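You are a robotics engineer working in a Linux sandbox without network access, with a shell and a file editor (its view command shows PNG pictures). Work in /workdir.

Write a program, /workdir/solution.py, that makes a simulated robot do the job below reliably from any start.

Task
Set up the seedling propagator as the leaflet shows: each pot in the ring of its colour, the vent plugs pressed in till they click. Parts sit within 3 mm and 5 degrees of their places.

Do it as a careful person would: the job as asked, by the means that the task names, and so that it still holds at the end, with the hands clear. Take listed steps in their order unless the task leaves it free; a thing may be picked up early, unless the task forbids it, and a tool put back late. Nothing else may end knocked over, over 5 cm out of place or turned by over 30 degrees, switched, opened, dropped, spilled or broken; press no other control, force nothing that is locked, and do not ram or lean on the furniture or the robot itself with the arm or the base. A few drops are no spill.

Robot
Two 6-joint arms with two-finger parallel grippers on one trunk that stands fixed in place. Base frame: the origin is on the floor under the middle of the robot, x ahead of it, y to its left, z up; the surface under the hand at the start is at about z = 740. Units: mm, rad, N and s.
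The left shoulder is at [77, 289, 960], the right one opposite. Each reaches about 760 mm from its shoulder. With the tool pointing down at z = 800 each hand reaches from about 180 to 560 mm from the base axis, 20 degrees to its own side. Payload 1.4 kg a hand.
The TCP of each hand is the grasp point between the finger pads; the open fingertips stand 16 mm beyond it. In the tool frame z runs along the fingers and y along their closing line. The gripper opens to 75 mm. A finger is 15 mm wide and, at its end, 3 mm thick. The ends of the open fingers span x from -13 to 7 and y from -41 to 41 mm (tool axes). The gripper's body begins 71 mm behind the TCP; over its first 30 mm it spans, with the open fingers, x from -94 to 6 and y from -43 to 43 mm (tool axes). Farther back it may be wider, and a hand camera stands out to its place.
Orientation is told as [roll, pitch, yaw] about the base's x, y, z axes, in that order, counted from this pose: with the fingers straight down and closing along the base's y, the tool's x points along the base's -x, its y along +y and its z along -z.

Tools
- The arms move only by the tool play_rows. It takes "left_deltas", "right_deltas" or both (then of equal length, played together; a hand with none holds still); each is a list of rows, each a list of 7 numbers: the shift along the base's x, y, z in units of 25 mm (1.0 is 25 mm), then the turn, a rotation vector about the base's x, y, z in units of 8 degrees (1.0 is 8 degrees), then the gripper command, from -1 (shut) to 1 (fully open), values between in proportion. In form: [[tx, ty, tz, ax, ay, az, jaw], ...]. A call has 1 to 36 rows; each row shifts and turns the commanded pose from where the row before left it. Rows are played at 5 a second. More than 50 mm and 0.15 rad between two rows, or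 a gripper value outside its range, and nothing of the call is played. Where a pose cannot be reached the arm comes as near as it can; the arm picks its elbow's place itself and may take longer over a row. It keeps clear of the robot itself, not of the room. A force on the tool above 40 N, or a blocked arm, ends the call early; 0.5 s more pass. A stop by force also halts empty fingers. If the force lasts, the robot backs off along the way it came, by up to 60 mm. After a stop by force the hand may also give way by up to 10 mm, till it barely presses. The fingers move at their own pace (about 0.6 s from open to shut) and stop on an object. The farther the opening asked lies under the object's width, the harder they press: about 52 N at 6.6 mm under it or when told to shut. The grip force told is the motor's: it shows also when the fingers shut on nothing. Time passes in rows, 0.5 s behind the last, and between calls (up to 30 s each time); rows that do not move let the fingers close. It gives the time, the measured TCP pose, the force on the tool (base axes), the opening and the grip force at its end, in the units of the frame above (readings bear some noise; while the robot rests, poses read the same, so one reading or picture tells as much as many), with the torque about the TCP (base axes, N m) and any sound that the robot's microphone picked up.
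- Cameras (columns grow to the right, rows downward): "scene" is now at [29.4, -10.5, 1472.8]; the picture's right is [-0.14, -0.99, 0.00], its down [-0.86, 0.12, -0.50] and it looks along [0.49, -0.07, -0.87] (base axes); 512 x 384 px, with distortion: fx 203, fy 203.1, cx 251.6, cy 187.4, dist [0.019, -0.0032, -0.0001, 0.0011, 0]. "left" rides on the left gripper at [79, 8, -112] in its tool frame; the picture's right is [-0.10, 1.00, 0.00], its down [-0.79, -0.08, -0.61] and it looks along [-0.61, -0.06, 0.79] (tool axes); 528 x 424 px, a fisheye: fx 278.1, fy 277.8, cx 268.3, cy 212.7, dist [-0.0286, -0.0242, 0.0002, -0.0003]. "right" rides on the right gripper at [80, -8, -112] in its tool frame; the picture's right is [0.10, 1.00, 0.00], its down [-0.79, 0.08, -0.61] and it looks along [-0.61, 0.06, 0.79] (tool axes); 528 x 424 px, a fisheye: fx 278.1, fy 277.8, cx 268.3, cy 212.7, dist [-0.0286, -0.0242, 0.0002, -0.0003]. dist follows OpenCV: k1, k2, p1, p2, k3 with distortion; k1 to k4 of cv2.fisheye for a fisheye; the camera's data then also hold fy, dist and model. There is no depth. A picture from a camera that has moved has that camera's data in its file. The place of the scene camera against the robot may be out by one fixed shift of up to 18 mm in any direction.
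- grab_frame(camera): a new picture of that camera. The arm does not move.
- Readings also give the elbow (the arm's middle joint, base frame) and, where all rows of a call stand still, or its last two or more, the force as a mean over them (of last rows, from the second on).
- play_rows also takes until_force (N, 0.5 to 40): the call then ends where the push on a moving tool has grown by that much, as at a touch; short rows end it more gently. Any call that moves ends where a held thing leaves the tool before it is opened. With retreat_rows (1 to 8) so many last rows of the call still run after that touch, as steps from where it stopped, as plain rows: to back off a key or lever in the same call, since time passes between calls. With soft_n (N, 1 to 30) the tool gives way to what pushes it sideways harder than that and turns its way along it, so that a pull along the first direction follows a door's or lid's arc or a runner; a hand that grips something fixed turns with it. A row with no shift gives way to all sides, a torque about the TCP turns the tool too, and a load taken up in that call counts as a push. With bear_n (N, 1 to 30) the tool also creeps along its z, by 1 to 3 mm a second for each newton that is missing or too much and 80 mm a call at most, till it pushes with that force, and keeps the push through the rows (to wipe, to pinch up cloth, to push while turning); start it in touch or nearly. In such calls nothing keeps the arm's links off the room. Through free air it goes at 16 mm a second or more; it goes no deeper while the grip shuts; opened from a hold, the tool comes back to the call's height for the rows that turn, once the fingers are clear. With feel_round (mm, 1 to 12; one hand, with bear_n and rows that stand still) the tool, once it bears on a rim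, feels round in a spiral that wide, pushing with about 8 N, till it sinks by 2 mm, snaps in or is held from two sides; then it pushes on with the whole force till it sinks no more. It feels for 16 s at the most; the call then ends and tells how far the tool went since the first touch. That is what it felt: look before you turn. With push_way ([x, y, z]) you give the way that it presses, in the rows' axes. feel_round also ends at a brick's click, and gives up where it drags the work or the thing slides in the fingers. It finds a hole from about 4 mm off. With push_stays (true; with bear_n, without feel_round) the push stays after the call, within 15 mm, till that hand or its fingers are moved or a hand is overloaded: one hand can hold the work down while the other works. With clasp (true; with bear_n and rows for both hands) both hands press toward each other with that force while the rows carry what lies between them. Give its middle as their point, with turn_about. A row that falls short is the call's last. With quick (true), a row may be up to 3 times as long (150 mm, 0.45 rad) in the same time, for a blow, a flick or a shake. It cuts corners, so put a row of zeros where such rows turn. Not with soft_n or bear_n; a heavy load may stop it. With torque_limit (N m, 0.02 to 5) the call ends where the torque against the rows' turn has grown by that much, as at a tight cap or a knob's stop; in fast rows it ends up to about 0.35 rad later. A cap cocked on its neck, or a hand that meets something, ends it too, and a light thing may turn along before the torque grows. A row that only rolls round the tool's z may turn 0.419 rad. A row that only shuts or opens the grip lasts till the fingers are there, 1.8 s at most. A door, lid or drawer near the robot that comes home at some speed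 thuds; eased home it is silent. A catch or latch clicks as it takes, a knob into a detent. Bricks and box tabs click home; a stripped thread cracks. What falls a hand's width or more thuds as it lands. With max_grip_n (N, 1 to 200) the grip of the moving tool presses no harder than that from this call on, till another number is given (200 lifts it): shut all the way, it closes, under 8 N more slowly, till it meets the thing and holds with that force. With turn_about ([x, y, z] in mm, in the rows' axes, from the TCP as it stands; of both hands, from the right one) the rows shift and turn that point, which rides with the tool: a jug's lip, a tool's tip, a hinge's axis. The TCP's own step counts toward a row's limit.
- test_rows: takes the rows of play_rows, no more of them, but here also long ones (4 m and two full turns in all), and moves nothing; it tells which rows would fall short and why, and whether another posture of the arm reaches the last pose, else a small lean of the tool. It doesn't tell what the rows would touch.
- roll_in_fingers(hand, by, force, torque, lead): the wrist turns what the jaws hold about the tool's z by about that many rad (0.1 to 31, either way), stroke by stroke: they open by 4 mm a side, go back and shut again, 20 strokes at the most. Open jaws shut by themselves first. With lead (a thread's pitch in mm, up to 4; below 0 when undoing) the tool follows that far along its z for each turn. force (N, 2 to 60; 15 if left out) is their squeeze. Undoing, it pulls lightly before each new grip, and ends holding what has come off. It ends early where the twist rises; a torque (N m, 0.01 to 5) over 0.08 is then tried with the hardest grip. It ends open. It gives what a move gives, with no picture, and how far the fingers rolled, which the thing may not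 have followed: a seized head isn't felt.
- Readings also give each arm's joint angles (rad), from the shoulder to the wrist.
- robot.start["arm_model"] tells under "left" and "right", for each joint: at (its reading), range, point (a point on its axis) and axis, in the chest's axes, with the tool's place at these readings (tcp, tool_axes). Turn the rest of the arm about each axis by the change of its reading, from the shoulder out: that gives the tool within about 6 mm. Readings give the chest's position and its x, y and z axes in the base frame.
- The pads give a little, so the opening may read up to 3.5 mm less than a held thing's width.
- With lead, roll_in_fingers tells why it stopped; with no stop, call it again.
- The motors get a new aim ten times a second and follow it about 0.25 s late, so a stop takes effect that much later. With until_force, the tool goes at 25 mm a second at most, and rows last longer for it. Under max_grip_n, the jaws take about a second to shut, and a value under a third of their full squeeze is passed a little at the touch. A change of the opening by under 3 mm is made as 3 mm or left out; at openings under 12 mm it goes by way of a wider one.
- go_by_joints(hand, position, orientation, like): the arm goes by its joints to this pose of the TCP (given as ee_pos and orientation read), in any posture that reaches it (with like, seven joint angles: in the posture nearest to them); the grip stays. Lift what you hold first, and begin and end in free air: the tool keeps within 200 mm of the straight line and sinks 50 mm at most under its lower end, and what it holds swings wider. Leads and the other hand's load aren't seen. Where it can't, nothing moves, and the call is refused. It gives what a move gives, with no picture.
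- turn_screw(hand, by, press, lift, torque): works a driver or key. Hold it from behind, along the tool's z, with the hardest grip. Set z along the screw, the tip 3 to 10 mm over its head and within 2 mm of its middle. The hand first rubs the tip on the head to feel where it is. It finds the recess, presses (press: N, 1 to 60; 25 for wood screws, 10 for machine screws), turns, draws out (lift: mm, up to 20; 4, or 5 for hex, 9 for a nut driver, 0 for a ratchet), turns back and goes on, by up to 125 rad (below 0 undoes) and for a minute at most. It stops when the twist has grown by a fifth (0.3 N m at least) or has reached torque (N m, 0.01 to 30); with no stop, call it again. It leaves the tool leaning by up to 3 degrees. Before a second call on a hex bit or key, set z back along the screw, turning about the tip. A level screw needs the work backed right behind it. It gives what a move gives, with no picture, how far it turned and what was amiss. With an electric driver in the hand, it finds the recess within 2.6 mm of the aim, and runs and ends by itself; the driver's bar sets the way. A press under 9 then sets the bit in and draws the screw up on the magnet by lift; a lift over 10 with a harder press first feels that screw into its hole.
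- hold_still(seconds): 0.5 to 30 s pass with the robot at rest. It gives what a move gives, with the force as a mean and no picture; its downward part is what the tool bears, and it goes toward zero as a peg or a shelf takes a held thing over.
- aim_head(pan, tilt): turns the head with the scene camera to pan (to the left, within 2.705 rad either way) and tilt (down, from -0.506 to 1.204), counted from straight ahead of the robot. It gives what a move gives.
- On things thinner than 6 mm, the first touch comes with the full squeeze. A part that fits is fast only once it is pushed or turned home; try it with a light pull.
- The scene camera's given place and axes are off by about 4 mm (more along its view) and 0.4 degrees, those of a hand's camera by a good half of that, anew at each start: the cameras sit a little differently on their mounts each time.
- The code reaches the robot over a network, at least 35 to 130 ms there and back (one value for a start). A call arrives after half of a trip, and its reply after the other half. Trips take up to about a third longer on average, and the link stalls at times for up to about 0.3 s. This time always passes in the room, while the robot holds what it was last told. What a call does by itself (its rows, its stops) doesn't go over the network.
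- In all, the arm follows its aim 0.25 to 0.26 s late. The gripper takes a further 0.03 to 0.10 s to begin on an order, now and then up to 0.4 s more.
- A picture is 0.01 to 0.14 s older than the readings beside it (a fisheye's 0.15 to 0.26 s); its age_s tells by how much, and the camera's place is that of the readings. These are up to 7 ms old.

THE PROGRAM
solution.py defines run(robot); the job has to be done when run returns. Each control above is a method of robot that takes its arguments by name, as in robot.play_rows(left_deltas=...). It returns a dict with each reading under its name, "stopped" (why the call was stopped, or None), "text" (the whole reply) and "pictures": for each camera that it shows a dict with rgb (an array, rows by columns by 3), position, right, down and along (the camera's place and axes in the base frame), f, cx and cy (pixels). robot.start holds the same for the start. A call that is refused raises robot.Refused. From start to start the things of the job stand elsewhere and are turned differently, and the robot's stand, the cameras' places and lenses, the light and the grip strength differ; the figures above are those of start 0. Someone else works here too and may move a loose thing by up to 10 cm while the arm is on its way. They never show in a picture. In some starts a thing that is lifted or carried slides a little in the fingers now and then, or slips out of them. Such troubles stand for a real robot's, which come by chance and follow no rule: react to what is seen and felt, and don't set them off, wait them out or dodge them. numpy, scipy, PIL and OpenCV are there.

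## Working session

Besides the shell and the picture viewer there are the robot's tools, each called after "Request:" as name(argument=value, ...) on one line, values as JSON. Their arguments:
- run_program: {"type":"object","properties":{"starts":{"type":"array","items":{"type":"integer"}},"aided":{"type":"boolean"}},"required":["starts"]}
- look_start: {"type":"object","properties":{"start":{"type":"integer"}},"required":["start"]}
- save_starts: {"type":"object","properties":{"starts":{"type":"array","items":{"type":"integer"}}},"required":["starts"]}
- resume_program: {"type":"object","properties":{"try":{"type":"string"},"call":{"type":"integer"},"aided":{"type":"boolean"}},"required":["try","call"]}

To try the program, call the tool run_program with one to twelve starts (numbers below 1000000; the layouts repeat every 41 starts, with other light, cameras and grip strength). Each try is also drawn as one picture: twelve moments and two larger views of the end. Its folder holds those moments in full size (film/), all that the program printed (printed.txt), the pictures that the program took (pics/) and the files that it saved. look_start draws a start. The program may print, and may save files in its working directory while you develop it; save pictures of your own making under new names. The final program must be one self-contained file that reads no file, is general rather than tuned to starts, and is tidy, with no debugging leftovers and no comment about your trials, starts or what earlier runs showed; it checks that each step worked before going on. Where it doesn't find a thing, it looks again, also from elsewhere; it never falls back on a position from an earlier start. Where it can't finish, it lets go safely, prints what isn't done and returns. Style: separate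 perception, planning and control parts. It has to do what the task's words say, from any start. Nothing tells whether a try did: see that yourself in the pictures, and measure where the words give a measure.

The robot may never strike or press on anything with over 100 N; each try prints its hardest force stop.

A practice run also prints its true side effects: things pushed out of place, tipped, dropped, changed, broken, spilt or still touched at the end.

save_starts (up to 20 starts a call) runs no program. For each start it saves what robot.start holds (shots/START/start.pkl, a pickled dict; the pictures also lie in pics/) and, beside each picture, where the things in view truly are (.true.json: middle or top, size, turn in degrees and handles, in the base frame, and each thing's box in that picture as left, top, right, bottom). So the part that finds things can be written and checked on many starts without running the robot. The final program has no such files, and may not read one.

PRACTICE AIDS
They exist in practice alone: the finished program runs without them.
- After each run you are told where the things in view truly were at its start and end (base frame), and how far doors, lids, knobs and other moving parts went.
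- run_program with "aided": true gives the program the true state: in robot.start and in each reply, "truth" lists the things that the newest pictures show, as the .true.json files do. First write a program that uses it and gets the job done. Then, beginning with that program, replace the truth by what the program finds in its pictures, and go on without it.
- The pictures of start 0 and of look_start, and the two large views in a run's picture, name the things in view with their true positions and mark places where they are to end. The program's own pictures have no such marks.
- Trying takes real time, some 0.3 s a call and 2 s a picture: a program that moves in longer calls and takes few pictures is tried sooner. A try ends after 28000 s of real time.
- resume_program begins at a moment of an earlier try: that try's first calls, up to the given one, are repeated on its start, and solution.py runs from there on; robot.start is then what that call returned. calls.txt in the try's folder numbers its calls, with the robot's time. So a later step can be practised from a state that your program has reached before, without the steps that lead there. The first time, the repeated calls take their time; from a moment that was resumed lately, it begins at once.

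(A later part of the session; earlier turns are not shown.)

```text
truly, at the start (base frame, mm): green water tray middle [369.0, 18.0, 757.0], turned 99.0 degrees; grey pot rack middle [487.0, -209.0, 762.0], turned 9.0 degrees; clear dome middle [481.0, 266.0, 790.0], turned -12.0 degrees; orange seedling pot middle [218.0, -24.0, 774.0], turned -53.0 degrees; white seedling pot middle [539.0, 108.0, 773.0], turned 93.0 degrees; blue seedling pot middle [349.0, -322.0, 774.0], turned -42.0 degrees; yellow seedling pot middle [508.0, -322.0, 773.0], turned 95.0 degrees; black gauge tube middle [303.0, 191.0, 762.0], turned 166.0 degrees; orange float middle [224.0, 143.0, 773.0], turned 108.0 degrees; red vent plug middle [314.0, 271.0, 750.0], turned 133.0 degrees; red vent plug middle [267.0, 379.0, 750.0], turned -50.0 degrees; sealed seedling dish middle [295.0, 470.0, 748.0], turned 90.0 degrees; moss brick middle [415.0, 470.0, 748.0], turned -2.0 degrees; orange seal ring middle [375.0, -675.0, 742.0], turned 90.0 degrees; green filter cap middle [480.0, -670.0, 778.0], turned -90.0 degrees; white seedling box right side middle [356.0, 563.0, 741.0], turned to 0.0 degrees (shut 90.0, open 0.0)
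truly, at the end (base frame, mm): green water tray middle [369.0, 19.0, 757.0], turned 99.0 degrees; grey pot rack middle [369.0, 19.0, 766.0], turned -81.0 degrees; clear dome middle [369.0, 18.0, 816.0], turned -81.0 degrees; orange seedling pot middle [334.0, 71.0, 778.0], turned -75.0 degrees; white seedling pot middle [352.0, -41.0, 777.0], turned 57.0 degrees; blue seedling pot middle [386.0, 77.0, 778.0], turned -3.0 degrees; yellow seedling pot middle [404.0, -33.0, 777.0], turned 106.0 degrees; black gauge tube middle [370.0, 20.0, 766.0], turned -159.0 degrees; orange float middle [370.0, 20.0, 781.0], turned 26.0 degrees; red vent plug middle [361.0, 72.0, 848.0], turned 141.0 degrees; red vent plug middle [377.0, -37.0, 848.0], turned -161.0 degrees; sealed seedling dish middle [295.0, 470.0, 748.0], turned 90.0 degrees; white seedling box right front ear middle [267.0, 563.0, 741.0], turned to -0.0 degrees (shut 90.0, open 0.0); moss brick middle [415.0, 470.0, 748.0], turned -2.0 degrees; white seedling box right side middle [356.0, 563.0, 741.0], turned to 0.0 degrees (shut 90.0, open 0.0); white seedling box inner wall middle [222.0, 670.0, 741.0], turned to 0.0 degrees (shut 90.0, open 0.0)
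truly, parts that move: white seedling box right side turns from 90 (shut) to 0 (open) degrees: 0 at the start, 0 to 0 on the way, 0 at the end; white seedling box right front ear turns from 90 (shut) to 0 (open) degrees: -0 at the start, -0 to -0 on the way, -0 at the end; white seedling box inner wall turns from 90 (shut) to 0 (open) degrees: 0 at the start, 0 to 0 on the way, 0 at the end; white seedling box right back ear turns from 90 (shut) to 0 (open) degrees: 0 at the start, 0 to 0 on the way, 0 at the end; white seedling box right lid wing turns from 90 (shut) to 0 (open) degrees: 0 at the start, 0 to 0 on the way, 0 at the end; white seedling box wall top turns from 90 (shut) to 0 (open) degrees: -0 at the start, -0 to -0 on the way, -0 at the end
The propagator is set up.

start 209: the program ran to its end; ended at 885 s after 512 calls; force stops 0; side effects: none; picture: runs/039_start209/film.png
truly, at the start (base frame, mm): green water tray middle [358.0, -118.0, 757.0], turned 102.0 degrees; grey pot rack middle [516.0, -341.0, 762.0], turned 86.0 degrees; clear dome middle [363.0, 228.0, 790.0], turned 164.0 degrees; orange seedling pot middle [267.0, -289.0, 774.0], turned 12.0 degrees; white seedling pot middle [514.0, -168.0, 773.0], turned 109.0 degrees; blue seedling pot middle [278.0, -400.0, 774.0], turned -71.0 degrees; yellow seedling pot middle [413.0, -305.0, 773.0], turned 78.0 degrees; black gauge tube middle [201.0, -56.0, 762.0], turned -128.0 degrees; orange float middle [239.0, 87.0, 773.0], turned 119.0 degrees; red vent plug middle [423.0, 85.0, 750.0], turned -171.0 degrees; red vent plug middle [508.0, -66.0, 750.0], turned 0.0 degrees; sealed seedling dish middle [295.0, 370.0, 748.0], turned 90.0 degrees; moss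 brick middle [415.0, 370.0, 748.0], turned -2.0 degrees
truly, at the end (base frame, mm): green water tray middle [358.0, -118.0, 757.0], turned 102.0 degrees; grey pot rack middle [359.0, -119.0, 766.0], turned 102.0 degrees; clear dome middle [358.0, -118.0, 816.0], turned -79.0 degrees; orange seedling pot middle [395.0, -168.0, 778.0], turned -66.0 degrees; white seedling pot middle [373.0, -57.0, 777.0], turned 31.0 degrees; blue seedling pot middle [343.0, -178.0, 778.0], turned -31.0 degrees; yellow seedling pot middle [322.0, -70.0, 777.0], turned 165.0 degrees; black gauge tube middle [359.0, -120.0, 766.0], turned -45.0 degrees; orange float middle [359.0, -120.0, 781.0], turned 71.0 degrees; red vent plug middle [347.0, -65.0, 848.0], turned -161.0 degrees; red vent plug middle [369.0, -172.0, 848.0], turned 11.0 degrees; white seedling box right front ear middle [267.0, 463.0, 741.0], turned to -0.0 degrees (shut 90.0, open 0.0); sealed seedling dish middle [295.0, 370.0, 748.0], turned 90.0 degrees; white seedling box right side middle [356.0, 463.0, 741.0], turned to 0.0 degrees (shut 90.0, open 0.0); white seedling box inner wall middle [222.0, 570.0, 741.0], turned to 0.0 degrees (shut 90.0, open 0.0); white seedling box wall top middle [245.0, 570.0, 741.0], turned to -0.0 degrees (shut 90.0, open 0.0)
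truly, parts that move: white seedling box right front ear turns from 90 (shut) to 0 (open) degrees: -0 at the start, -0 to -0 on the way, -0 at the end; white seedling box right side turns from 90 (shut) to 0 (open) degrees: 0 at the start, 0 to 0 on the way, 0 at the end; white seedling box inner wall turns from 90 (shut) to 0 (open) degrees: 0 at the start, 0 to 0 on the way, 0 at the end; white seedling box wall top turns from 90 (shut) to 0 (open) degrees: -0 at the start, -0 to -0 on the way, -0 at the end; white seedling box right back ear turns from 90 (shut) to 0 (open) degrees: 0 at the start, 0 to 0 on the way, 0 at the end; white seedling box right lid wing turns from 90 (shut) to 0 (open) degrees: 0 at the start, 0 to 0 on the way, 0 at the end
Trying again: the tube is not where it was.
Trying again: the tube is not where it was.
The propagator is set up.

start 210: the program ran to its end; ended at 523 s after 340 calls; force stops 0; side effects: none; picture: runs/039_start210/film.png
truly, at the start (base frame, mm): green water tray middle [650.0, -119.0, 757.0], turned -158.0 degrees; grey pot rack middle [711.0, -406.0, 762.0], turned 153.0 degrees; clear dome middle [705.0, 143.0, 790.0], turned -133.0 degrees; orange seedling pot middle [488.0, -72.0, 774.0], turned -84.0 degrees; white seedling pot middle [483.0, -211.0, 773.0], turned -56.0 degrees; blue seedling pot middle [441.0, -292.0, 774.0], turned 50.0 degrees; yellow seedling pot middle [504.0, -390.0, 773.0], turned -51.0 degrees; black gauge tube middle [398.0, -42.0, 762.0], turned 74.0 degrees; orange float middle [472.0, 71.0, 773.0], turned 74.0 degrees; red vent plug middle [546.0, 54.0, 750.0], turned 151.0 degrees; red vent plug middle [530.0, 125.0, 750.0], turned -13.0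 degrees; white seedling box inner wall middle [422.0, 520.0, 741.0], turned to 0.0 degrees (shut 90.0, open 0.0); white seedling box wall top middle [445.0, 520.0, 741.0], turned to -0.0 degrees (shut 90.0, open 0.0); white seedling box right front ear middle [467.0, 413.0, 741.0], turned to -0.0 degrees (shut 90.0, open 0.0); white seedling box front wall middle [469.0, 520.0, 741.0], turned to -0.0 degrees (shut 90.0, open 0.0); sealed seedling dish middle [495.0, 320.0, 748.0], turned 90.0 degrees
truly, at the end (base frame, mm): green water tray middle [623.0, -195.0, 757.0], turned -89.0 degrees; grey pot rack middle [626.0, -196.0, 768.0], turned -89.0 degrees; clear dome middle [705.0, 143.0, 790.0], turned -133.0 degrees; orange seedling pot middle [488.0, -72.0, 774.0], turned -84.0 degrees; white seedling pot middle [483.0, -211.0, 773.0], turned -56.0 degrees; blue seedling pot middle [441.0, -292.0, 774.0], turned 50.0 degrees; yellow seedling pot middle [504.0, -390.0, 773.0], turned -51.0 degrees; black gauge tube middle [398.0, -42.0, 762.0], turned 74.0 degrees; orange float middle [472.0, 71.0, 773.0], turned 74.0 degrees; red vent plug middle [546.0, 54.0, 750.0], turned 151.0 degrees; red vent plug middle [530.0, 125.0, 750.0], turned -13.0 degrees; white seedling box inner wall middle [422.0, 520.0, 741.0], turned to 0.0 degrees (shut 90.0, open 0.0); white seedling box wall top middle [445.0, 520.0, 741.0], turned to -0.0 degrees (shut 90.0, open 0.0); white seedling box right front ear middle [467.0, 413.0, 741.0], turned to -0.0 degrees (shut 90.0, open 0.0); white seedling box front wall middle [469.0, 520.0, 741.0], turned to -0.0 degrees (shut 90.0, open 0.0); sealed seedling dish middle [495.0, 320.0, 748.0], turned 90.0 degrees
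truly, parts that move: white seedling box inner wall turns from 90 (shut) to 0 (open) degrees: 0 at the start, 0 to 0 on the way, 0 at the end; white seedling box wall top turns from 90 (shut) to 0 (open) degrees: -0 at the start, -0 to -0 on the way, -0 at the end; white seedling box right front ear turns from 90 (shut) to 0 (open) degrees: -0 at the start, -0 to -0 on the way, -0 at the end; white seedling box front wall turns from 90 (shut) to 0 (open) degrees: -0 at the start, -0 to -0 on the way, -0 at the end; white seedling box right side turns from 90 (shut) to 0 (open) degrees: 0 at the start, 0 to 0 on the way, 0 at the end; white seedling box right back ear turns from 90 (shut) to 0 (open) degrees: 0 at the start, 0 to 0 on the way, 0 at the end
Trying again: the rack does not go in.
Stopped: there is no room to set the rack down. Not in place: rack, tube, float, yellow pot, white pot, blue pot, orange pot, dome, plug, plug.

start 211: the program ran to its end; ended at 877 s after 555 calls; force stops 0; side effects: none; picture: runs/039_start211/film.png
truly, at the start (base frame, mm): green water tray middle [532.0, -111.0, 757.0], turned 149.0 degrees; grey pot rack middle [626.0, -439.0, 762.0], turned -177.0 degrees; clear dome middle [591.0, 134.0, 790.0], turned 92.0 degrees; orange seedling pot middle [386.0, -313.0, 774.0], turned -73.0 degrees; white seedling pot middle [457.0, -308.0, 773.0], turned 98.0 degrees; blue seedling pot middle [304.0, -176.0, 774.0], turned 174.0 degrees; yellow seedling pot middle [463.0, -387.0, 773.0], turned 57.0 degrees; black gauge tube middle [348.0, 13.0, 762.0], turned 14.0 degrees; orange float middle [271.0, 2.0, 773.0], turned 63.0 degrees; red vent plug middle [331.0, 113.0, 750.0], turned -22.0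 degrees; red vent plug middle [310.0, 177.0, 750.0], turned 174.0 degrees; sealed seedling dish middle [345.0, 320.0, 748.0], turned 90.0 degrees; moss brick middle [465.0, 320.0, 748.0], turned -2.0 degrees; white seedling box right front ear middle [317.0, 413.0, 741.0], turned to -0.0 degrees (shut 90.0, open 0.0); white seedling box right side middle [406.0, 413.0, 741.0], turned to 0.0 degrees (shut 90.0, open 0.0)
truly, at the end (base frame, mm): green water tray middle [461.0, -88.0, 757.0], turned -150.0 degrees; grey pot rack middle [463.0, -88.0, 766.0], turned -150.0 degrees; clear dome middle [461.0, -88.0, 816.0], turned 31.0 degrees; orange seedling pot middle [497.0, -35.0, 778.0], turned -72.0 degrees; white seedling pot middle [400.0, -92.0, 777.0], turned 130.0 degrees; blue seedling pot middle [525.0, -82.0, 778.0], turned 114.0 degrees; yellow seedling pot middle [427.0, -138.0, 777.0], turned 57.0 degrees; black gauge tube middle [462.0, -89.0, 766.0], turned 90.0 degrees; orange float middle [462.0, -88.0, 781.0], turned 19.0 degrees; red vent plug middle [414.0, -116.0, 848.0], turned -51.0 degrees; red vent plug middle [509.0, -60.0, 848.0], turned 144.0 degrees; white seedling box right front ear middle [317.0, 413.0, 741.0], turned to -0.0 degrees (shut 90.0, open 0.0); white seedling box inner wall middle [272.0, 520.0, 741.0], turned to 0.0 degrees (shut 90.0, open 0.0); white seedling box wall top middle [295.0, 520.0, 741.0], turned to -0.0 degrees (shut 90.0, open 0.0); white seedling box front wall middle [319.0, 520.0, 741.0], turned to -0.0 degrees (shut 90.0, open 0.0); sealed seedling dish middle [345.0, 320.0, 748.0], turned 90.0 degrees
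truly, parts that move: white seedling box right front ear turns from 90 (shut) to 0 (open) degrees: -0 at the start, -0 to -0 on the way, -0 at the end; white seedling box right side turns from 90 (shut) to 0 (open) degrees: 0 at the start, 0 to 0 on the way, 0 at the end; white seedling box inner wall turns from 90 (shut) to 0 (open) degrees: 0 at the start, 0 to 0 on the way, 0 at the end; white seedling box wall top turns from 90 (shut) to 0 (open) degrees: -0 at the start, -0 to -0 on the way, -0 at the end; white seedling box front wall turns from 90 (shut) to 0 (open) degrees: -0 at the start, -0 to -0 on the way, -0 at the end; white seedling box right back ear turns from 90 (shut) to 0 (open) degrees: 0 at the start, 0 to 0 on the way, 0 at the end; white seedling box right lid wing turns from 90 (shut) to 0 (open) degrees: 0 at the start, 0 to 0 on the way, 0 at the end
The propagator is set up.

start 212: the program ran to its end; ended at 1061 s after 614 calls; force stops 0; side effects: none; picture: runs/039_start212/film.png
truly, at the start (base frame, mm): green water tray middle [493.0, -18.0, 757.0], turned -177.0 degrees; grey pot rack middle [492.0, -309.0, 762.0], turned 72.0 degrees; clear dome middle [524.0, 206.0, 790.0], turned 26.0 degrees; orange seedling pot middle [280.0, -309.0, 774.0], turned 28.0 degrees; white seedling pot middle [317.0, -203.0, 773.0], turned -17.0 degrees; blue seedling pot middle [307.0, -400.0, 774.0], turned -63.0 degrees; yellow seedling pot middle [296.0, -64.0, 773.0], turned 37.0 degrees; black gauge tube middle [245.0, -206.0, 762.0], turned 24.0 degrees; orange float middle [347.0, 141.0, 773.0], turned 101.0 degrees; red vent plug middle [316.0, 227.0, 750.0], turned -131.0 degrees; red vent plug middle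 [281.0, 6.0, 750.0], turned -35.0 degrees; sealed seedling dish middle [345.0, 370.0, 748.0], turned 90.0 degrees; moss brick middle [465.0, 370.0, 748.0], turned -2.0 degrees; white seedling box right front ear middle [317.0, 463.0, 741.0], turned to -0.0 degrees (shut 90.0, open 0.0); white seedling box right side middle [406.0, 463.0, 741.0], turned to 0.0 degrees (shut 90.0, open 0.0); white seedling box right back ear middle [493.0, 463.0, 741.0], turned to 0.0 degrees (shut 90.0, open 0.0)
truly, at the end (base frame, mm): green water tray middle [493.0, -18.0, 757.0], turned -177.0 degrees; grey pot rack middle [492.0, -17.0, 766.0], turned -177.0 degrees; clear dome middle [493.0, -17.0, 816.0], turned 3.0 degrees; orange seedling pot middle [548.0, 14.0, 778.0], turned 119.0 degrees; white seedling pot middle [435.0, 6.0, 777.0], turned 31.0 degrees; blue seedling pot middle [550.0, -41.0, 778.0], turned 60.0 degrees; yellow seedling pot middle [439.0, -47.0, 777.0], turned 25.0 degrees; black gauge tube middle [492.0, -17.0, 766.0], turned 63.0 degrees; orange float middle [493.0, -17.0, 781.0], turned 70.0 degrees; red vent plug middle [438.0, -20.0, 848.0], turned 127.0 degrees; red vent plug middle [548.0, -15.0, 848.0], turned -151.0 degrees; white seedling box right front ear middle [317.0, 463.0, 741.0], turned to -0.0 degrees (shut 90.0, open 0.0); sealed seedling dish middle [345.0, 370.0, 748.0], turned 90.0 degrees; white seedling box inner wall middle [272.0, 570.0, 741.0], turned to 0.0 degrees (shut 90.0, open 0.0); white seedling box wall top middle [295.0, 570.0, 741.0], turned to -0.0 degrees (shut 90.0, open 0.0); white seedling box front wall middle [319.0, 570.0, 741.0], turned to -0.0 degrees (shut 90.0, open 0.0)
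truly, parts that move: white seedling box right front ear turns from 90 (shut) to 0 (open) degrees: -0 at the start, -0 to -0 on the way, -0 at the end; white seedling box right side turns from 90 (shut) to 0 (open) degrees: 0 at the start, 0 to 0 on the way, 0 at the end; white seedling box right back ear turns from 90 (shut) to 0 (open) degrees: 0 at the start, 0 to 0 on the way, 0 at the end; white seedling box inner wall turns from 90 (shut) to 0 (open) degrees: 0 at the start, 0 to 0 on the way, 0 at the end; white seedling box wall top turns from 90 (shut) to 0 (open) degrees: -0 at the start, -0 to -0 on the way, -0 at the end; white seedling box front wall turns from 90 (shut) to 0 (open) degrees: -0 at the start, -0 to -0 on the way, -0 at the end; white seedling box right lid wing turns from 90 (shut) to 0 (open) degrees: 0 at the start, 0 to 0 on the way, 0 at the end
Trying again: the left arm was stopped (the held thing left the tool).
Trying again: the right arm was stopped (the held thing left the tool).
The propagator is set up.

start 213: the program ran to its end; ended at 1001 s after 638 calls; force stops 0; side effects: none; picture: runs/039_start213/film.png
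truly, at the start (base frame, mm): green water tray middle [590.0, -141.0, 757.0], turned 170.0 degrees; grey pot rack middle [668.0, -388.0, 762.0], turned -100.0 degrees; clear dome middle [676.0, 107.0, 790.0], turned 95.0 degrees; orange seedling pot middle [429.0, -443.0, 774.0], turned -31.0 degrees; white seedling pot middle [435.0, -373.0, 773.0], turned -86.0 degrees; blue seedling pot middle [419.0, -153.0, 774.0], turned 171.0 degrees; yellow seedling pot middle [537.0, -397.0, 773.0], turned -102.0 degrees; black gauge tube middle [370.0, 124.0, 762.0], turned -91.0 degrees; orange float middle [440.0, 3.0, 773.0], turned 87.0 degrees; red vent plug middle [514.0, -2.0, 750.0], turned -180.0 degrees; red vent plug middle [448.0, 189.0, 750.0], turned 48.0 degrees; sealed seedling dish middle [445.0, 320.0, 748.0], turned 90.0 degrees; white seedling box right front ear middle [417.0, 413.0, 741.0], turned to -0.0 degrees (shut 90.0, open 0.0); moss brick middle [565.0, 320.0, 748.0], turned -2.0 degrees
truly, at the end (base frame, mm): green water tray middle [544.0, -158.0, 757.0], turned 105.0 degrees; grey pot rack middle [544.0, -158.0, 766.0], turned -75.0 degrees; clear dome middle [544.0, -158.0, 816.0], turned 105.0 degrees; orange seedling pot middle [504.0, -109.0, 778.0], turned 28.0 degrees; white seedling pot middle [533.0, -218.0, 777.0], turned -72.0 degrees; blue seedling pot middle [557.0, -98.0, 778.0], turned -159.0 degrees; yellow seedling pot middle [585.0, -204.0, 777.0], turned -102.0 degrees; black gauge tube middle [545.0, -159.0, 766.0], turned -135.0 degrees; red vent plug middle [559.0, -211.0, 848.0], turned -150.0 degrees; red vent plug middle [530.0, -105.0, 848.0], turned 33.0 degrees; white seedling box inner wall middle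 [372.0, 520.0, 741.0], turned to 0.0 degrees (shut 90.0, open 0.0); white seedling box right front ear middle [417.0, 413.0, 741.0], turned to -0.0 degrees (shut 90.0, open 0.0); white seedling box wall top middle [395.0, 520.0, 741.0], turned to -0.0 degrees (shut 90.0, open 0.0); white seedling box front wall middle [419.0, 520.0, 741.0], turned to -0.0 degrees (shut 90.0, open 0.0); sealed seedling dish middle [445.0, 320.0, 748.0], turned 90.0 degrees; white seedling box right side middle [506.0, 413.0, 741.0], turned to 0.0 degrees (shut 90.0, open 0.0)
truly, parts that move: white seedling box right front ear turns from 90 (shut) to 0 (open) degrees: -0 at the start, -0 to -0 on the way, -0 at the end; white seedling box inner wall turns from 90 (shut) to 0 (open) degrees: 0 at the start, 0 to 0 on the way, 0 at the end; white seedling box wall top turns from 90 (shut) to 0 (open) degrees: -0 at the start, -0 to -0 on the way, -0 at the end; white seedling box front wall turns from 90 (shut) to 0 (open) degrees: -0 at the start, -0 to -0 on the way, -0 at the end; white seedling box right side turns from 90 (shut) to 0 (open) degrees: 0 at the start, 0 to 0 on the way, 0 at the end; white seedling box right back ear turns from 90 (shut) to 0 (open) degrees: 0 at the start, 0 to 0 on the way, 0 at the end; white seedling box right lid wing turns from 90 (shut) to 0 (open) degrees: 0 at the start, 0 to 0 on the way, 0 at the end
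The propagator is set up.

start 214: the program ran to its end; ended at 769 s after 476 calls; force stops 0; side effects: none; picture: runs/039_start214/film.png
truly, at the start (base frame, mm): green water tray middle [486.0, -22.0, 757.0], turned 110.0 degrees; grey pot rack middle [665.0, -284.0, 762.0], turned 83.0 degrees; clear dome middle [543.0, 310.0, 790.0], turned -102.0 degrees; orange seedling pot middle [273.0, -236.0, 774.0], turned 89.0 degrees; white seedling pot middle [503.0, -379.0, 773.0], turned -68.0 degrees; blue seedling pot middle [323.0, -165.0, 774.0], turned -32.0 degrees; yellow seedling pot middle [309.0, -60.0, 773.0], turned -134.0 degrees; black gauge tube middle [277.0, 10.0, 762.0], turned -102.0 degrees; orange float middle [305.0, 83.0, 773.0], turned 118.0 degrees; red vent plug middle [377.0, 283.0, 750.0], turned 74.0 degrees; red vent plug middle [261.0, 303.0, 750.0], turned -59.0 degrees; sealed seedling dish middle [345.0, 470.0, 748.0], turned 90.0 degrees
truly, at the end (base frame, mm): green water tray middle [486.0, -23.0, 757.0], turned 109.0 degrees; grey pot rack middle [485.0, -22.0, 766.0], turned 109.0 degrees; clear dome middle [485.0, -23.0, 816.0], turned 110.0 degrees; orange seedling pot middle [529.0, -65.0, 778.0], turned 33.0 degrees; white seedling pot middle [493.0, 41.0, 777.0], turned -20.0 degrees; blue seedling pot middle [477.0, -86.0, 778.0], turned -42.0 degrees; yellow seedling pot middle [443.0, 22.0, 777.0], turned -116.0 degrees; black gauge tube middle [485.0, -21.0, 766.0], turned -136.0 degrees; orange float middle [484.0, -21.0, 781.0], turned 92.0 degrees; red vent plug middle [503.0, -74.0, 848.0], turned 34.0 degrees; red vent plug middle [466.0, 29.0, 848.0], turned -25.0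 degrees; sealed seedling dish middle [345.0, 470.0, 748.0], turned 90.0 degrees; white seedling box right front ear middle [317.0, 563.0, 741.0], turned to -0.0 degrees (shut 90.0, open 0.0); white seedling box right side middle [406.0, 563.0, 741.0], turned to 0.0 degrees (shut 90.0, open 0.0); moss brick middle [465.0, 470.0, 748.0], turned -2.0 degrees; white seedling box inner wall middle [271.0, 670.0, 741.0], turned to 0.0 degrees (shut 90.0, open 0.0)
truly, parts that move: white seedling box right front ear turns from 90 (shut) to 0 (open) degrees: -0 at the start, -0 to -0 on the way, -0 at the end; white seedling box right side turns from 90 (shut) to 0 (open) degrees: 0 at the start, 0 to 0 on the way, 0 at the end; white seedling box inner wall turns from 90 (shut) to 0 (open) degrees: 0 at the start, 0 to 0 on the way, 0 at the end; white seedling box right back ear turns from 90 (shut) to 0 (open) degrees: 0 at the start, 0 to 0 on the way, 0 at the end; white seedling box right lid wing turns from 90 (shut) to 0 (open) degrees: 0 at the start, 0 to 0 on the way, 0 at the end
The propagator is set up.

start 215: the program ran to its end; ended at 1274 s after 761 calls; force stops 0; side effects: none; picture: runs/039_start215/film.png
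truly, at the start (base frame, mm): green water tray middle [493.0, -34.0, 757.0], turned 79.0 degrees; grey pot rack middle [453.0, -261.0, 762.0], turned 97.0 degrees; clear dome middle [438.0, 306.0, 790.0], turned 139.0 degrees; orange seedling pot middle [248.0, -41.0, 774.0], turned 44.0 degrees; white seedling pot middle [284.0, -169.0, 773.0], turned 90.0 degrees; blue seedling pot middle [218.0, -205.0, 774.0], turned 35.0 degrees; yellow seedling pot middle [329.0, -102.0, 773.0], turned -173.0 degrees; black gauge tube middle [403.0, 130.0, 762.0], turned 61.0 degrees; orange float middle [343.0, 136.0, 773.0], turned 115.0 degrees; red vent plug middle [207.0, 120.0, 750.0], turned -111.0 degrees; red vent plug middle [239.0, 283.0, 750.0], turned 167.0 degrees; sealed seedling dish middle [295.0, 470.0, 748.0], turned 90.0 degrees; moss brick middle [415.0, 470.0, 748.0], turned -2.0 degrees
truly, at the end (base frame, mm): green water tray middle [492.0, -34.0, 757.0], turned 79.0 degrees; grey pot rack middle [492.0, -34.0, 766.0], turned 78.0 degrees; clear dome middle [493.0, -35.0, 816.0], turned 79.0 degrees; orange seedling pot middle [507.0, -95.0, 778.0], turned -26.0 degrees; white seedling pot middle [531.0, 15.0, 777.0], turned 139.0 degrees; blue seedling pot middle [456.0, -85.0, 778.0], turned -17.0 degrees; yellow seedling pot middle [476.0, 27.0, 777.0], turned -169.0 degrees; black gauge tube middle [492.0, -35.0, 766.0], turned 59.0 degrees; orange float middle [492.0, -35.0, 781.0], turned 90.0 degrees; red vent plug middle [482.0, -89.0, 848.0], turned 164.0 degrees; red vent plug middle [503.0, 19.0, 848.0], turned -26.0 degrees; sealed seedling dish middle [295.0, 470.0, 748.0], turned 90.0 degrees; white seedling box right front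 ear middle [267.0, 563.0, 741.0], turned to -0.0 degrees (shut 90.0, open 0.0); moss brick middle [415.0, 470.0, 748.0], turned -2.0 degrees; white seedling box right side middle [356.0, 563.0, 741.0], turned to 0.0 degrees (shut 90.0, open 0.0); white seedling box inner wall middle [222.0, 670.0, 741.0], turned to 0.0 degrees (shut 90.0, open 0.0)
truly, parts that move: white seedling box right front ear turns from 90 (shut) to 0 (open) degrees: -0 at the start, -0 to -0 on the way, -0 at the end; white seedling box right side turns from 90 (shut) to 0 (open) degrees: 0 at the start, 0 to 0 on the way, 0 at the end; white seedling box inner wall turns from 90 (shut) to 0 (open) degrees: 0 at the start, 0 to 0 on the way, 0 at the end; white seedling box right back ear turns from 90 (shut) to 0 (open) degrees: 0 at the start, 0 to 0 on the way, 0 at the end; white seedling box right lid wing turns from 90 (shut) to 0 (open) degrees: 0 at the start, 0 to 0 on the way, 0 at the end; white seedling box wall top turns from 90 (shut) to 0 (open) degrees: -0 at the start, -0 to -0 on the way, -0 at the end
Trying again: the right arm was stopped (the held thing left the tool).
Trying again: the right arm was stopped (the held thing left the tool).
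Trying again: the plug does not go in.
The propagator is set up.

start 216: the program ran to its end; ended at 201 s after 87 calls; force stops 0; side effects: none; picture: runs/039_start216/film.png
truly, at the start (base frame, mm): green water tray middle [356.0, -50.0, 757.0], turned -98.0 degrees; grey pot rack middle [519.0, -300.0, 762.0], turned 79.0 degrees; clear dome middle [412.0, 202.0, 790.0], turned -152.0 degrees; orange seedling pot middle [496.0, -10.0, 774.0], turned -53.0 degrees; white seedling pot middle [321.0, -306.0, 773.0], turned 144.0 degrees; blue seedling pot middle [236.0, -248.0, 774.0], turned -68.0 degrees; yellow seedling pot middle [229.0, -155.0, 773.0], turned 35.0 degrees; black gauge tube middle [230.0, 226.0, 762.0], turned -10.0 degrees; orange float middle [272.0, 114.0, 773.0], turned 87.0 degrees; red vent plug middle [219.0, 73.0, 750.0], turned 63.0 degrees; red vent plug middle [228.0, 297.0, 750.0], turned -137.0 degrees; sealed seedling dish middle [295.0, 420.0, 748.0], turned 90.0 degrees; moss brick middle [415.0, 420.0, 748.0], turned -2.0 degrees; white seedling box right side middle [356.0, 513.0, 741.0], turned to 0.0 degrees (shut 90.0, open 0.0); white seedling box right front ear middle [267.0, 513.0, 741.0], turned to -0.0 degrees (shut 90.0, open 0.0); white seedling box right back ear middle [443.0, 513.0, 741.0], turned to 0.0 degrees (shut 90.0, open 0.0)
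truly, at the end (base frame, mm): green water tray middle [356.0, -50.0, 757.0], turned -98.0 degrees; grey pot rack middle [356.0, -49.0, 766.0], turned 82.0 degrees; clear dome middle [412.0, 202.0, 790.0], turned -152.0 degrees; orange seedling pot middle [496.0, -10.0, 774.0], turned -53.0 degrees; white seedling pot middle [321.0, -306.0, 773.0], turned 144.0 degrees; blue seedling pot middle [236.0, -248.0, 774.0], turned -68.0 degrees; yellow seedling pot middle [229.0, -155.0, 773.0], turned 35.0 degrees; black gauge tube middle [187.0, 231.0, 751.0], turned 74.0 degrees; orange float middle [272.0, 114.0, 773.0], turned 87.0 degrees; red vent plug middle [219.0, 73.0, 750.0], turned 63.0 degrees; red vent plug middle [228.0, 297.0, 750.0], turned -137.0 degrees; sealed seedling dish middle [295.0, 420.0, 748.0], turned 90.0 degrees; white seedling box right front ear middle [267.0, 513.0, 741.0], turned to -0.0 degrees (shut 90.0, open 0.0); white seedling box right side middle [356.0, 513.0, 741.0], turned to 0.0 degrees (shut 90.0, open 0.0); moss brick middle [415.0, 420.0, 748.0], turned -2.0 degrees; white seedling box inner wall middle [222.0, 620.0, 741.0], turned to 0.0 degrees (shut 90.0, open 0.0)
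truly, parts that move: white seedling box right side turns from 90 (shut) to 0 (open) degrees: 0 at the start, 0 to 0 on the way, 0 at the end; white seedling box right front ear turns from 90 (shut) to 0 (open) degrees: -0 at the start, -0 to -0 on the way, -0 at the end; white seedling box right back ear turns from 90 (shut) to 0 (open) degrees: 0 at the start, 0 to 0 on the way, 0 at the end; white seedling box inner wall turns from 90 (shut) to 0 (open) degrees: 0 at the start, 0 to 0 on the way, 0 at the end; white seedling box right lid wing turns from 90 (shut) to 0 (open) degrees: 0 at the start, 0 to 0 on the way, 0 at the end
Trying again: the left arm was stopped (the held thing left the tool).
Stopped: there is no way to bring the tube to its place. Not in place: tube, float, yellow pot, white pot, blue pot, orange pot, dome, plug, plug.
```

```bash
cd /workdir && python tmp/sum.py 039_start210 039_start207 039_start216 039_start215 039_start209 && python tmp/final.py 039
```

```text
039_start210 
    53 tray r10/20(27.3)> r3.75 
   134 rack r26/50(18.3)> r3.13 
   178 rack r7/45(7.5) ...... d8.98 ... d10.2 .... d7.29 .... d5.93 .... d7.15 .... d9.96 . d4.6 . d7.6 [the rack does not go in] TRACEBACK END 523.1
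039_start207 
    58 rack r7/25(0.8) ... d5.45 . d1.34 r0.9 ok 
   158 tube r22/10(0.3) .... d0.84 r1.21 ok 
   229 float r12/10(0.0) .. d1.73 r1.33 ok 
   283 yellow pot r42/15(0.3) . d1.33 r1.68 ok 
   336 orange pot r42/10(0.2) .. d1.47 r3.26 ok 
   382 white pot r42/15(0.3) .. d0.75 r1.27 ok 
   432 blue pot r42/10(0.2) .. d1.88 r2.64 ok S:rack 
   492 dome r13/35(3.0) .. d7.86 .. d8.72 ... d6.53 r7.46 
   585 dome r47/15(0.1) .. d8.75 . d9.99 . d9.18 .. d9.24 . d8.53 ... d8.57 .. d8.69 .. d9.35 [the dome does not go in] r4.13 
   751 dome r13/15(0.7) ... d0.76 r0.92 ok 
   823 plug r28/10(0.0) . d1.13 P9 r1.23 ok 
   868 plug r28/20(0.4) .. d1.95 P9 r2.26 ok S:dome END 936.5
039_start216 
    59 rack r7/15(0.1) ... d2.06 r1.84 ok 
   128 tube l22/-5(2.2) T:'stopped in row 18 (left hand): the held thing left the tool; the commanded p [the left arm was stopped (the held thing left the tool)] S:tube reloc TRACEBACK END 200.9
039_start215 
    60 rack r7/10(0.2) T:'stopped in row 4 (right hand): the held thing left the tool; the commanded p [the right arm was stopped (the held thing left the tool)] S:rack 
   107 rack r7/20(1.1) ..... d1.87 r2.03 ok 
   174 tube l22/20(0.5) ... d0.44 r0.35 ok 
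   241 float r12/15(0.1) . d1.37 r1.34 ok 
   303 orange pot r42/15(0.4) . d1.28 r1.42 ok 
   351 yellow pot l42/10(0.2) . d1.78 r1.89 ok 
   405 white pot l42/20(0.5) . d1.48 r1.57 ok 
   450 blue pot r42/-10(2.8) T:'heard: thud', 'stopped in row 20 (right hand): the held thing left the tool; [the right arm was stopped (the held thing left the tool)] S:blue 
   505 blue pot r42/10(0.5) . d1.25 r1.58 ok S:rack 
   576 dome l13/25(0.7) ... d1.13 r1.01 ok 
   662 plug r28/-10(4.5) ... d1.72 P9 r0.66 ok 
   734 plug l28/-10(2.1) .. d9.63 .... d8.15 .. d9.14 .... d9.61 .. d9.98 .... d17.3 .... d13.6 .... d10.3 [the plug does not go in] r21.9 
  1196 plug l28/30(1.6) .. d2.78 P12 r2.99 ok S:dome END 1273.6
039_start209 
    59 rack r7/15(0.1) .... d1.52 r1.68 ok 
   141 tube r22/-15(5.7) .... d1.49 r1.65 ok 
   203 float l12/15(0.4) . d38.0 AGAIN [the tube is not where it was] r5.91 
   275 float r12/10(0.0) AGAIN [the tube is not where it was] r2.1 S:tube 
   383 float r12/10(0.1) .. d1.74 r1.66 ok 
   448 blue pot r42/10(0.2) . d2.74 r2.64 ok 
   493 yellow pot r42/10(0.3) ... d0.93 r0.52 ok 
   543 white pot r42/10(0.3) .. d2.09 r2.12 ok 
   595 orange pot r42/10(0.3) . d1.83 r1.85 ok S:rack 
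   674 dome l13/25(1.1) .... d1.44 r1.84 ok 
   750 plug r28/10(0.1) . d1.88 P9 r0.71 ok 
   809 plug l28/10(0.0) . d1.56 P9 r0.61 ok S:dome END 884.5
039_start205 rack 2.2 dome 1.4 tube 1.4/1.0 t0 float 0.0/1.0 t0 y 1.4/2.2 t0 w 0.0/2.2 t0 b 1.4/3.0 t0 o 0.0/2.2 t0
039_start206 rack 1.0 dome 1.0 tube 0.0/1.0 t0 float 0.0/1.0 t0 y 1.0/1.4 t0 w 1.0/1.4 t0 b 2.2/2.0 t0 o 2.8/2.2 t0
039_start207 rack 2.2 dome 1.0 tube 1.4/2.2 t0 float 1.4/1.0 t0 y 1.1/1.8 t0 w 1.3/1.1 t0 b 1.3/2.5 t0 o 1.1/1.8 t0
039_start208 rack 0.0 dome 1.0 tube 1.4/1.4 t0 float 0.0/1.4 t0 y 1.0/1.0 t0 w 1.0/1.0 t0 b 1.8/1.8 t0 o 1.0/1.0 t0
039_start209 rack 1.4 dome 0.0 tube 1.0/2.2 t0 float 0.0/2.2 t0 y 1.1/2.4 t0 w 1.8/0.7 t0 b 1.9/0.5 t0 o 2.1/1.3 t0
039_start210 rack 3.2 dome 348.0 tube 270.4/267.4 t0 float 135.1/302.6 t0 y 201.2/199.7 t0 w 119.1/115.9 t0 b 256.9/255.1 t0 o 124.8/121.8 t0
039_start211 rack 2.0 dome 0.0 tube 1.4/1.4 t0 float 1.0/1.0 t0 y 1.7/1.7 t0 w 1.2/1.2 t0 b 1.4/2.4 t0 o 1.9/1.9 t0
039_start212 rack 1.4 dome 1.0 tube 0.0/1.4 t0 float 1.0/1.0 t0 y 1.5/1.0 t0 w 1.1/0.7 t0 b 0.7/1.1 t0 o 1.9/2.2 t0
039_start213 rack 0.0 dome 0.0 tube 1.4/1.4 t0 float 0.0/1.4 t0 y 1.2/1.2 t0 w 1.2/1.2 t0 b 1.8/1.8 t0 o 2.0/2.0 t0
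039_start214 rack 1.4 dome 1.0 tube 1.0/2.2 t0 float 1.0/2.8 t0 y 1.8/1.1 t0 w 1.4/2.3 t0 b 2.4/2.1 t0 o 1.2/2.3 t0
039_start215 rack 0.0 dome 1.4 tube 1.0/1.0 t0 float 0.0/1.0 t0 y 1.4/0.9 t0 w 1.0/2.0 t0 b 2.8/1.7 t0 o 0.7/1.2 t0
039_start216 rack 1.0 dome 258.1 tube 327.0/327.9 t90 float 144.6/184.3 t0 y 197.4/196.6 t0 w 316.4/315.5 t0 b 170.3/169.4 t0 o 155.9/156.5 t0
```

```bash
cd /workdir && grep -n "MOVE" runs/039_start210/dbg.txt; awk '/MOVE rack/{f=1} f' runs/039_start210/dbg.txt | cut -c1-170 | head -120
```

```text
13:  53.2 MOVE tray right w 10 tilt 20 cost 27.3 from [ 651. -121.  740.] to [ 606. -196.  740.] skew 0 cpu 32
29: 133.9 MOVE rack right w 26 tilt 50 cost 18.29 from [ 710. -411.  740.] to [ 678. -376.  740.] skew 0 cpu 35
47: 178.3 MOVE rack right w 7 tilt 45 cost 7.55 from [ 680. -376.  741.] to [ 609. -198.  745.] skew 0 cpu 38
 133.9 MOVE rack right w 26 tilt 50 cost 18.29 from [ 710. -411.  740.] to [ 678. -376.  740.] skew 0 cpu 35
 141.7   #19 m2 rack 236/0.97 e[-1.1 -5.9  0. ]y-0.6t0.0/0
 144.3   #20 m1 rack 443/0.91 e[-1.2 -5.4  0. ]y-0.5t0.0/0
 146.2   #21 m1 rack 472/0.72 e[-1.2 -5.   0. ]y-0.5t0.0/0
 147.8 grasp miss [-0.   0.2 -0.7][-0.5  0.   0. ]
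 149.5 closed 25.1 26
 149.5   #22 m2 rack 459/0.72 e[-0.5 -3.3  1.2]y-0.2t0.1/0
 151.2   #23 m1 rack 460/0.73 e[-0.6 -3.1  1.1]y-0.2t1.2/1
 160.4   #24 m2 rack 465/0.73 e[-2.  -4.7  1.2]y0.1t0.4/0
 160.4    refit 467/0.74/t0 467/0.74/t0 False
 165.4    lower 6.53 [-0.5 -0.2 -9.2][ 0.2  0.  -0.1] [ 1.7  0.1 -0.6]
 167.3    lower 3.03 [-0.  -0.3 -4.6][ 0.2  0.1 -0.1] [ 1.2 -0.8 -0.5]
 169.1    lower -0.47 [ 0.8  0.3 -2. ][ 0.1  0.1 -0.1] [ 1.2  0.2 -0.2]
 170.9    lower -3.97 [-0.7 -0.9 -1.2][0.  0.2 0. ] [-2.6  0.6  0.3]
 172.7    lower -4 [-2.3 -0.3 -1.8][-0.2  0.7  0.1] [ 2.3 -0.4  1.1]
 172.7   #25 m6 rack 466/0.72 e[-1.2 -4.7  0.9]y-0.2t0.1/0
 178.3   #26 m3 rack 397/0.96 e[-1.1 -5.   0.7]y-0.4t0.2/0
 178.3 released [-2.3  0.  -0.7][-0.  -0.2  0.4] fault 3.13
 178.3 MOVE rack right w 7 tilt 45 cost 7.55 from [ 680. -376.  741.] to [ 609. -198.  745.] skew 0 cpu 38
 190.9   #27 m3 rack 435/0.85 e[-1.2 -5.2  0.5]y-0.5t0.2/0 tray 36/0.50 e[-0.3 -3.4  0.6]y-0.1t0.2/0
 197.9   #28 m3 rack 436/0.81 e[-1.  -5.6  0.4]y-0.6t0.1/0 tray 194/0.53 e[-0.5 -3.8  0.7]y-0.2t0.2/0
 202.4   #29 m2 rack 347/0.67 e[-0.9 -5.   0.5]y-0.5t0.1/0 tray 221/0.63 e[-0.3 -3.6  0.4]y-0.1t0.2/0
 211.9 grasp miss [-1.4  0.5  1.6][0.  0.2 0.1]
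 213.2 closed 7.3 7
 213.2   #30 m6 rack 351/0.63 e[-1.5 -4.1  0.7]y-0.8t0.1/0 tray 222/0.71 e[-0.1 -3.6  0.3]y-0.0t0.2/0
 215.6   #31 m1 rack 429/0.59 e[-1.8 -4.1  1.4]y-0.8t0.5/1 tray 208/0.58 e[-0.1 -3.5  0.2]y-0.1t0.2/0
 215.6    refit 429/0.59/t0 429/0.59/t0 False
 226.8   #32 m2 rack 429/0.57 e[-0.4 -2.2  0.7]y-0.3t1.1/1 tray 447/0.85 e[-0.1 -2.5  0.2]y-0.2t0.2/0
 226.8    refit 433/0.40/t1 433/0.40/t1 False
 231.4   #33 m1 rack 429/0.56 e[-0.5 -2.6  0.5]y-0.9t0.4/1 tray 508/0.86 e[ 0.  -2.4  0.2]y-0.2t0.2/0
 231.4    refit 433/0.41/t0 433/0.41/t0 False
 235.8   #34 m2 rack 419/0.56 e[-0.1 -2.  -0.1]y-0.9t1.4/1 tray 223/0.74 e[-0.1 -2.4  0.1]y-0.2t0.2/0
 235.8 align [-0.4 -1.7 -0.8][-0.8  1.  -0.3]
 238.7   #35 m2 rack 426/0.55 e[ 0.2 -2.1  0.2]y-0.2t1.5/1 tray 223/0.74 e[-0.1 -2.4  0.1]y-0.2t0.2/0
 238.7 align [-0.7 -0.6 -1.2][-0.7  1.1  0. ]
 240.9 entered [ 2.6 -1.3  2.3][-2.2  2.9 -0.5] [ 0.4  1.3 -1.7]
 242.8    lower 16.16 [ -0.6   0.5 -16.5][-0.   0.2  0.2] [-0.7 -0.8 -0.3]
 244.2    lower 12.66 [  0.9   0.9 -13.1][-0.8  1.4  0.2] [ 0.7  0.3 -0.6]
 245.6    lower 9.16 [-0.2 -0.6 -9.1][-0.2  0.1 -0. ] [-1.1 -1.3 -0.3]
 247.0    lower 6.5 [-0.9 -0.2 -8.9][-1.   1.   0.1] [ 0.9  0.1 -0.6]
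 254.4   #36 m11 rack 182/0.65 e[-0.6 -2.7  0.4]y-1.0t1.9/2 tray 189/0.57 e[-0.1 -2.4  0.1]y-0.2t0.2/0
 254.4 align [ 1.1 -0.2  0.2][-1.3  1.1 -0.2]
 262.4   #37 m6 rack 185/0.63 e[-0.1 -3.   0.1]y-1.0t2.0/2 tray 189/0.67 e[-0.1 -2.3  0.1]y-0.2t0.2/0
 262.4 align [ 0.4  0.2 -0.5][-1.3  1.3 -0.1]
 270.2   #38 m6 rack 204/0.64 e[-0.3 -2.8 -0.1]y-1.2t2.1/2 tray 188/0.68 e[-0.2 -2.2  0.1]y-0.2t0.2/0
 270.2 align [-0.5  1.1 -1.3][-1.2  1.5  0.1]
 278.1   #39 m6 rack 182/0.63 e[-0.3 -3.5 -0.1]y-0.8t2.5/2 tray 187/0.65 e[ 0.7 -2.1  0.1]y-0.1t0.2/0
 278.1 align [ 0.4 -1.3 -0.3][-1.9  1.6 -0.3]
 287.8 entered [-3.2 -0.6 -5.4][-3.8  5.1 -0.6] [0.3 1.5 0.4]
 290.0    lower 5.38 [-1.   1.4 -5.9][-0.3  0.3 -0.1] [-0.4 -0.4 -1.2]
 291.6    lower 1.88 [-1.9  1.8 -4.5][-1.4  2.   0. ] [ 0.6 -0.3 -0.7]
 293.0    lower -1.62 [-2.9  0.4 -1.9][-0.4  0.6 -0.1] [-2.8 -0.6  0.4]
 294.5    lower -3 [-4.6  2.3 -1.8][-1.1  2.3 -0. ] [0.2 1.7 1.5]
 294.5   #40 m11 rack 121/0.51 e[-0.4 -3.3  0.1]y-1.2t3.4/2 tray 225/0.60 e[-1.  -1.2  0.1]y-1.1t0.1/0
 294.5 down [-4.8  1.8 -3. ][-0.8  3.2  0.1] fault 8.98 [0.2 1.7 1.5]
 304.4   #41 m7 rack 229/0.74 e[-0.2 -3.3  0.4]y-0.5t1.7/2 tray 226/0.61 e[-0.6 -1.3  0.1]y-1.1t0.1/0
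 304.4 align [-1.8  2.3 -0.8][ 0.8 -1.5  0.4]
 312.3   #42 m6 rack 169/0.66 e[-0.6 -3.  -0.3]y-1.2t2.0/2 tray 240/0.61 e[-0.5 -1.5  0.1]y-1.1t0.1/0
 312.3 align [2.8 1.  2.9][ 1.  -1.9  0.1]
 320.1   #43 m6 rack 190/0.70 e[-0.3 -2.9  0.1]y-1.1t1.7/2 tray 225/0.61 e[-0.4 -2.5  0.1]y-1.1t0.1/0
 320.1 align [ 0.4 -0.2  0.5][ 1.1 -1.3  0. ]
 322.2 entered [0.3 0.9 2. ][0.2 0.6 0.1] [ 0.1  1.  -1.4]
 323.8    lower -1.97 [-3.1 -0.2 -2.7][-1.1  2.4 -0.1] [0.4 0.7 1. ]
 325.5    lower -3 [-4.4  0.1 -3.6][-2.   3.  -0.3] [0.6 0.2 0.7]
 325.5   #44 m3 rack 140/0.62 e[-1.  -3.3 -0.6]y-0.6t3.3/3 tray 202/0.51 e[-1.  -2.3  0.1]y-1.1t0.1/0
 325.5 down [-4.1 -0.7 -4.3][-1.7  2.8 -0.4] fault 10.29 [0.6 0.2 0.7]
 330.4   #45 m3 rack 182/0.68 e[-0.8 -3.5 -0.3]y-0.8t1.7/1 tray 182/0.55 e[-0.9 -2.2  0.1]y-1.0t0.1/0
 330.4 align [ 0.9 -0.2 -0.1][-1.3  1.2 -0.2]
 333.4   #46 m2 rack 181/0.66 e[-0.5 -3.5 -0. ]y-0.9t2.0/2 tray 182/0.57 e[-0.9 -2.1  0.1]y-1.0t0.1/0
 333.4 align [ 0.5 -0.1 -0.4][-1.3  1.4 -0.1]
 337.5   #47 m3 rack 182/0.68 e[-0.6 -3.6 -0. ]y-0.9t1.9/2 tray 182/0.59 e[-0.9 -2.   0.1]y-1.0t0.1/0
 337.5 align [ 0.7  0.  -0.3][-1.3  1.3 -0.1]
 345.4   #48 m6 rack 183/0.65 e[-0.9 -4.2 -0.5]y-0.9t2.1/2 tray 181/0.67 e[-1.  -2.   0.2]y-1.0t0.1/0
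 345.4 align [-0.2  0.6 -0.9][-1.4  1.6 -0. ]
 353.8 entered [-5.2  0.3 -6.2][-4.   5.  -0.4] [1.4 0.5 0.9]
 356.0    lower 6.24 [-0.9  0.5 -5.5][-0.3 -0.3  0.1] [-1.6 -0.5 -0.4]
 357.5    lower 2.74 [-1.5 -0.8 -4.5][-0.9  1.  -0.1] [-0.3  0.8 -0.7]
 359.1    lower -0.76 [-3.9 -0.6 -4.8][-2.2  3.  -0.2] [0.5 0.3 1. ]
 360.7    lower -3 [-5.1 -0.4 -2.4][-0.4  1.1  0.1] [-2.4 -0.6  0.5]
 360.7   #49 m10 rack 144/0.68 e[-1.1 -3.9 -0.4]y-1.3t1.2/1 tray 217/0.62 e[-1.4 -1.1  0.1]y-1.0t0.1/0
 360.7 down [-3.8  2.7 -3.5][-0.4  1.1  0.3] fault 7.29 [-2.4 -0.6  0.5]
 369.0   #50 m6 rack 197/0.70 e[-1.5 -3.7  0.4]y-1.2t1.2/1 tray 222/0.73 e[-2.2 -2.3  0.1]y-1.0t0.1/0
 369.0 align [ 0.1 -1.2  0.3][ 0.9 -0.9  0.2]
 376.9   #51 m6 rack 215/0.72 e[-0.8 -3.5  0.2]y-1.0t1.4/2 tray 226/0.71 e[-2.1 -2.3  0.1]y-1.1t0.1/0
 376.9 align [ 0.6 -1.6  0.4][ 0.5 -1.4 -0. ]
 380.9   #52 m3 rack 215/0.72 e[-0.6 -3.7  0.2]y-1.0t1.2/1 tray 225/0.75 e[-2.1 -2.4  0.1]y-1.1t0.1/0
 380.9 align [ 0.4 -1.4  0.4][ 0.5 -1.2 -0.1]
 387.4   #53 m5 rack 214/0.73 e[-1.  -3.5  0.6]y-0.9t1.4/1 tray 222/0.74 e[-2.1 -2.4  0.1]y-1.1t0.1/0
 387.4 align [-0.2 -0.5  0. ][ 0.8 -1.1 -0.2]
 389.7 entered [-1.1 -1.8  0.8][-1.2  1.2 -0. ] [1.6 0.9 0.1]
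 391.1    lower -0.81 [-2.3 -0.4 -3.4][-1.4  2.  -0.3] [0.3 1.1 1.9]
 392.5    lower -3 [-1.3 -2.2 -1.2][-0.8  0.4 -0.3] [-2.5 -0.8  1.5]
 392.5   #54 m3 rack 152/0.68 e[-1.5 -3.6  0.1]y-0.9t1.1/1 tray 214/0.52 e[-3.5 -2.5  0.1]y-1.1t0.1/0
 392.5 down [-3.2 -1.2 -3. ][-0.9  0.6 -0.2] fault 5.93 [-2.5 -0.8  1.5]
 400.7   #55 m6 rack 176/0.68 e[-2.2 -3.8  0. ]y-1.4t2.1/2 tray 220/0.56 e[-3.1 -2.4  0.2]y-1.1t0.1/0
 400.7 align [0.6 1.3 1.6][ 1.3 -1.6  0.3]
 408.4   #56 m6 rack 181/0.70 e[-2.  -2.9 -0.3]y-1.4t2.1/2 tray 221/0.64 e[-3.  -3.3  0.2]y-1.1t0.1/0
 408.4 align [0.6 0.4 0.9][ 1.2 -1.7  0.3]
 416.3   #57 m6 rack 212/0.70 e[-1.5 -3.2  0.2]y-1.1t1.7/2 tray 205/0.58 e[-2.8 -3.1  0.2]y-1.1t0.1/0
 416.3 align [-0.9 -1.2 -0.5][ 1.  -1.4  0. ]
 424.1   #58 m6 rack 212/0.71 e[-1.6 -3.3  0.4]y-1.1t1.8/2 tray 209/0.58 e[-2.7 -3.   0.2]y-1.0t0.1/0
 424.1 align [-0.6 -1.  -0.8][ 1.  -1.5  0. ]
 427.7 entered [-2.1 -0.2 -0.1][-0.6  1.3  0.1] [ 2.1 -0.1 -0.1]
 428.9    lower 0.06 [-2.8  0.1 -3.3][-1.2  1.8  0.1] [0.5 0.8 1.2]
 430.3    lower -3 [-2.8 -1.6 -2.2][-0.8  1.1 -0. ] [-1.6 -0.4  0.5]
 430.3   #59 m4 rack 140/0.68 e[-2.3 -3.8  0.3]y-0.9t1.5/2 tray 195/0.51 e[-2.3 -3.8  0.2]y-1.0t0.1/0
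 430.3 down [-2.5 -3.4 -3.2][-1.   1.1 -0.1] fault 7.15 [-1.6 -0.4  0.5]
 439.9   #60 m7 rack 178/0.67 e[-1.2 -4.   0. ]y-1.0t2.4/3 tray 221/0.54 e[-2.1 -3.7  0.2]y-1.0t0.1/0
 439.9 align [ 2.  -0.5  1.6][ 1.2 -2.1  0. ]
 447.8   #61 m6 rack 182/0.66 e[-1.3 -3.7 -0.2]y-1.0t2.1/2 tray 221/0.62 e[-2.1 -3.5  0.2]y-1.0t0.1/0
 447.8 align [0.9 1.3 1.8][ 1.1 -1.8  0. ]
 454.4   #62 m5 rack 216/0.70 e[-1.  -4.   0.2]y-0.3t2.1/2 tray 221/0.63 e[-2.1 -3.4  0.2]y-1.0t0.1/0
 454.4 align [-0.4  1.7  0.4][ 1.  -1.8  0.3]
 462.3   #63 m6 rack 181/0.61 e[-1.4 -3.8  0.1]y-0.2t2.4/3 tray 218/0.60 e[-2.1 -3.3  0.2]y-1.1t0.1/0
 462.3 align [1.1 1.7 1.6][ 1.3 -2.1  0.1]
 471.8 entered [-0.9 -0.2  1. ][-0.   0.5  0.1] [ 2.2  0.8 -0.1]
 473.2    lower -1.01 [-4.   0.5 -3.3][-0.9  2.1  0. ] [1.3 0.6 0.5]
 474.6    lower -3 [-5.6  1.7 -3.6][-1.6  3.3  0.1] [0.4 1.8 1.6]
 474.6   #64 m9 rack 121/0.66 e[-1.1 -3.7 -0.7]y-1.1t3.8/3 tray 195/0.61 e[-1.8 -3.3  0.2]y-1.0t0.1/0
 474.6 down [-5.1  0.9 -3.2][-1.2  3.6  0.1] fault 9.96 [0.4 1.8 1.6]
```

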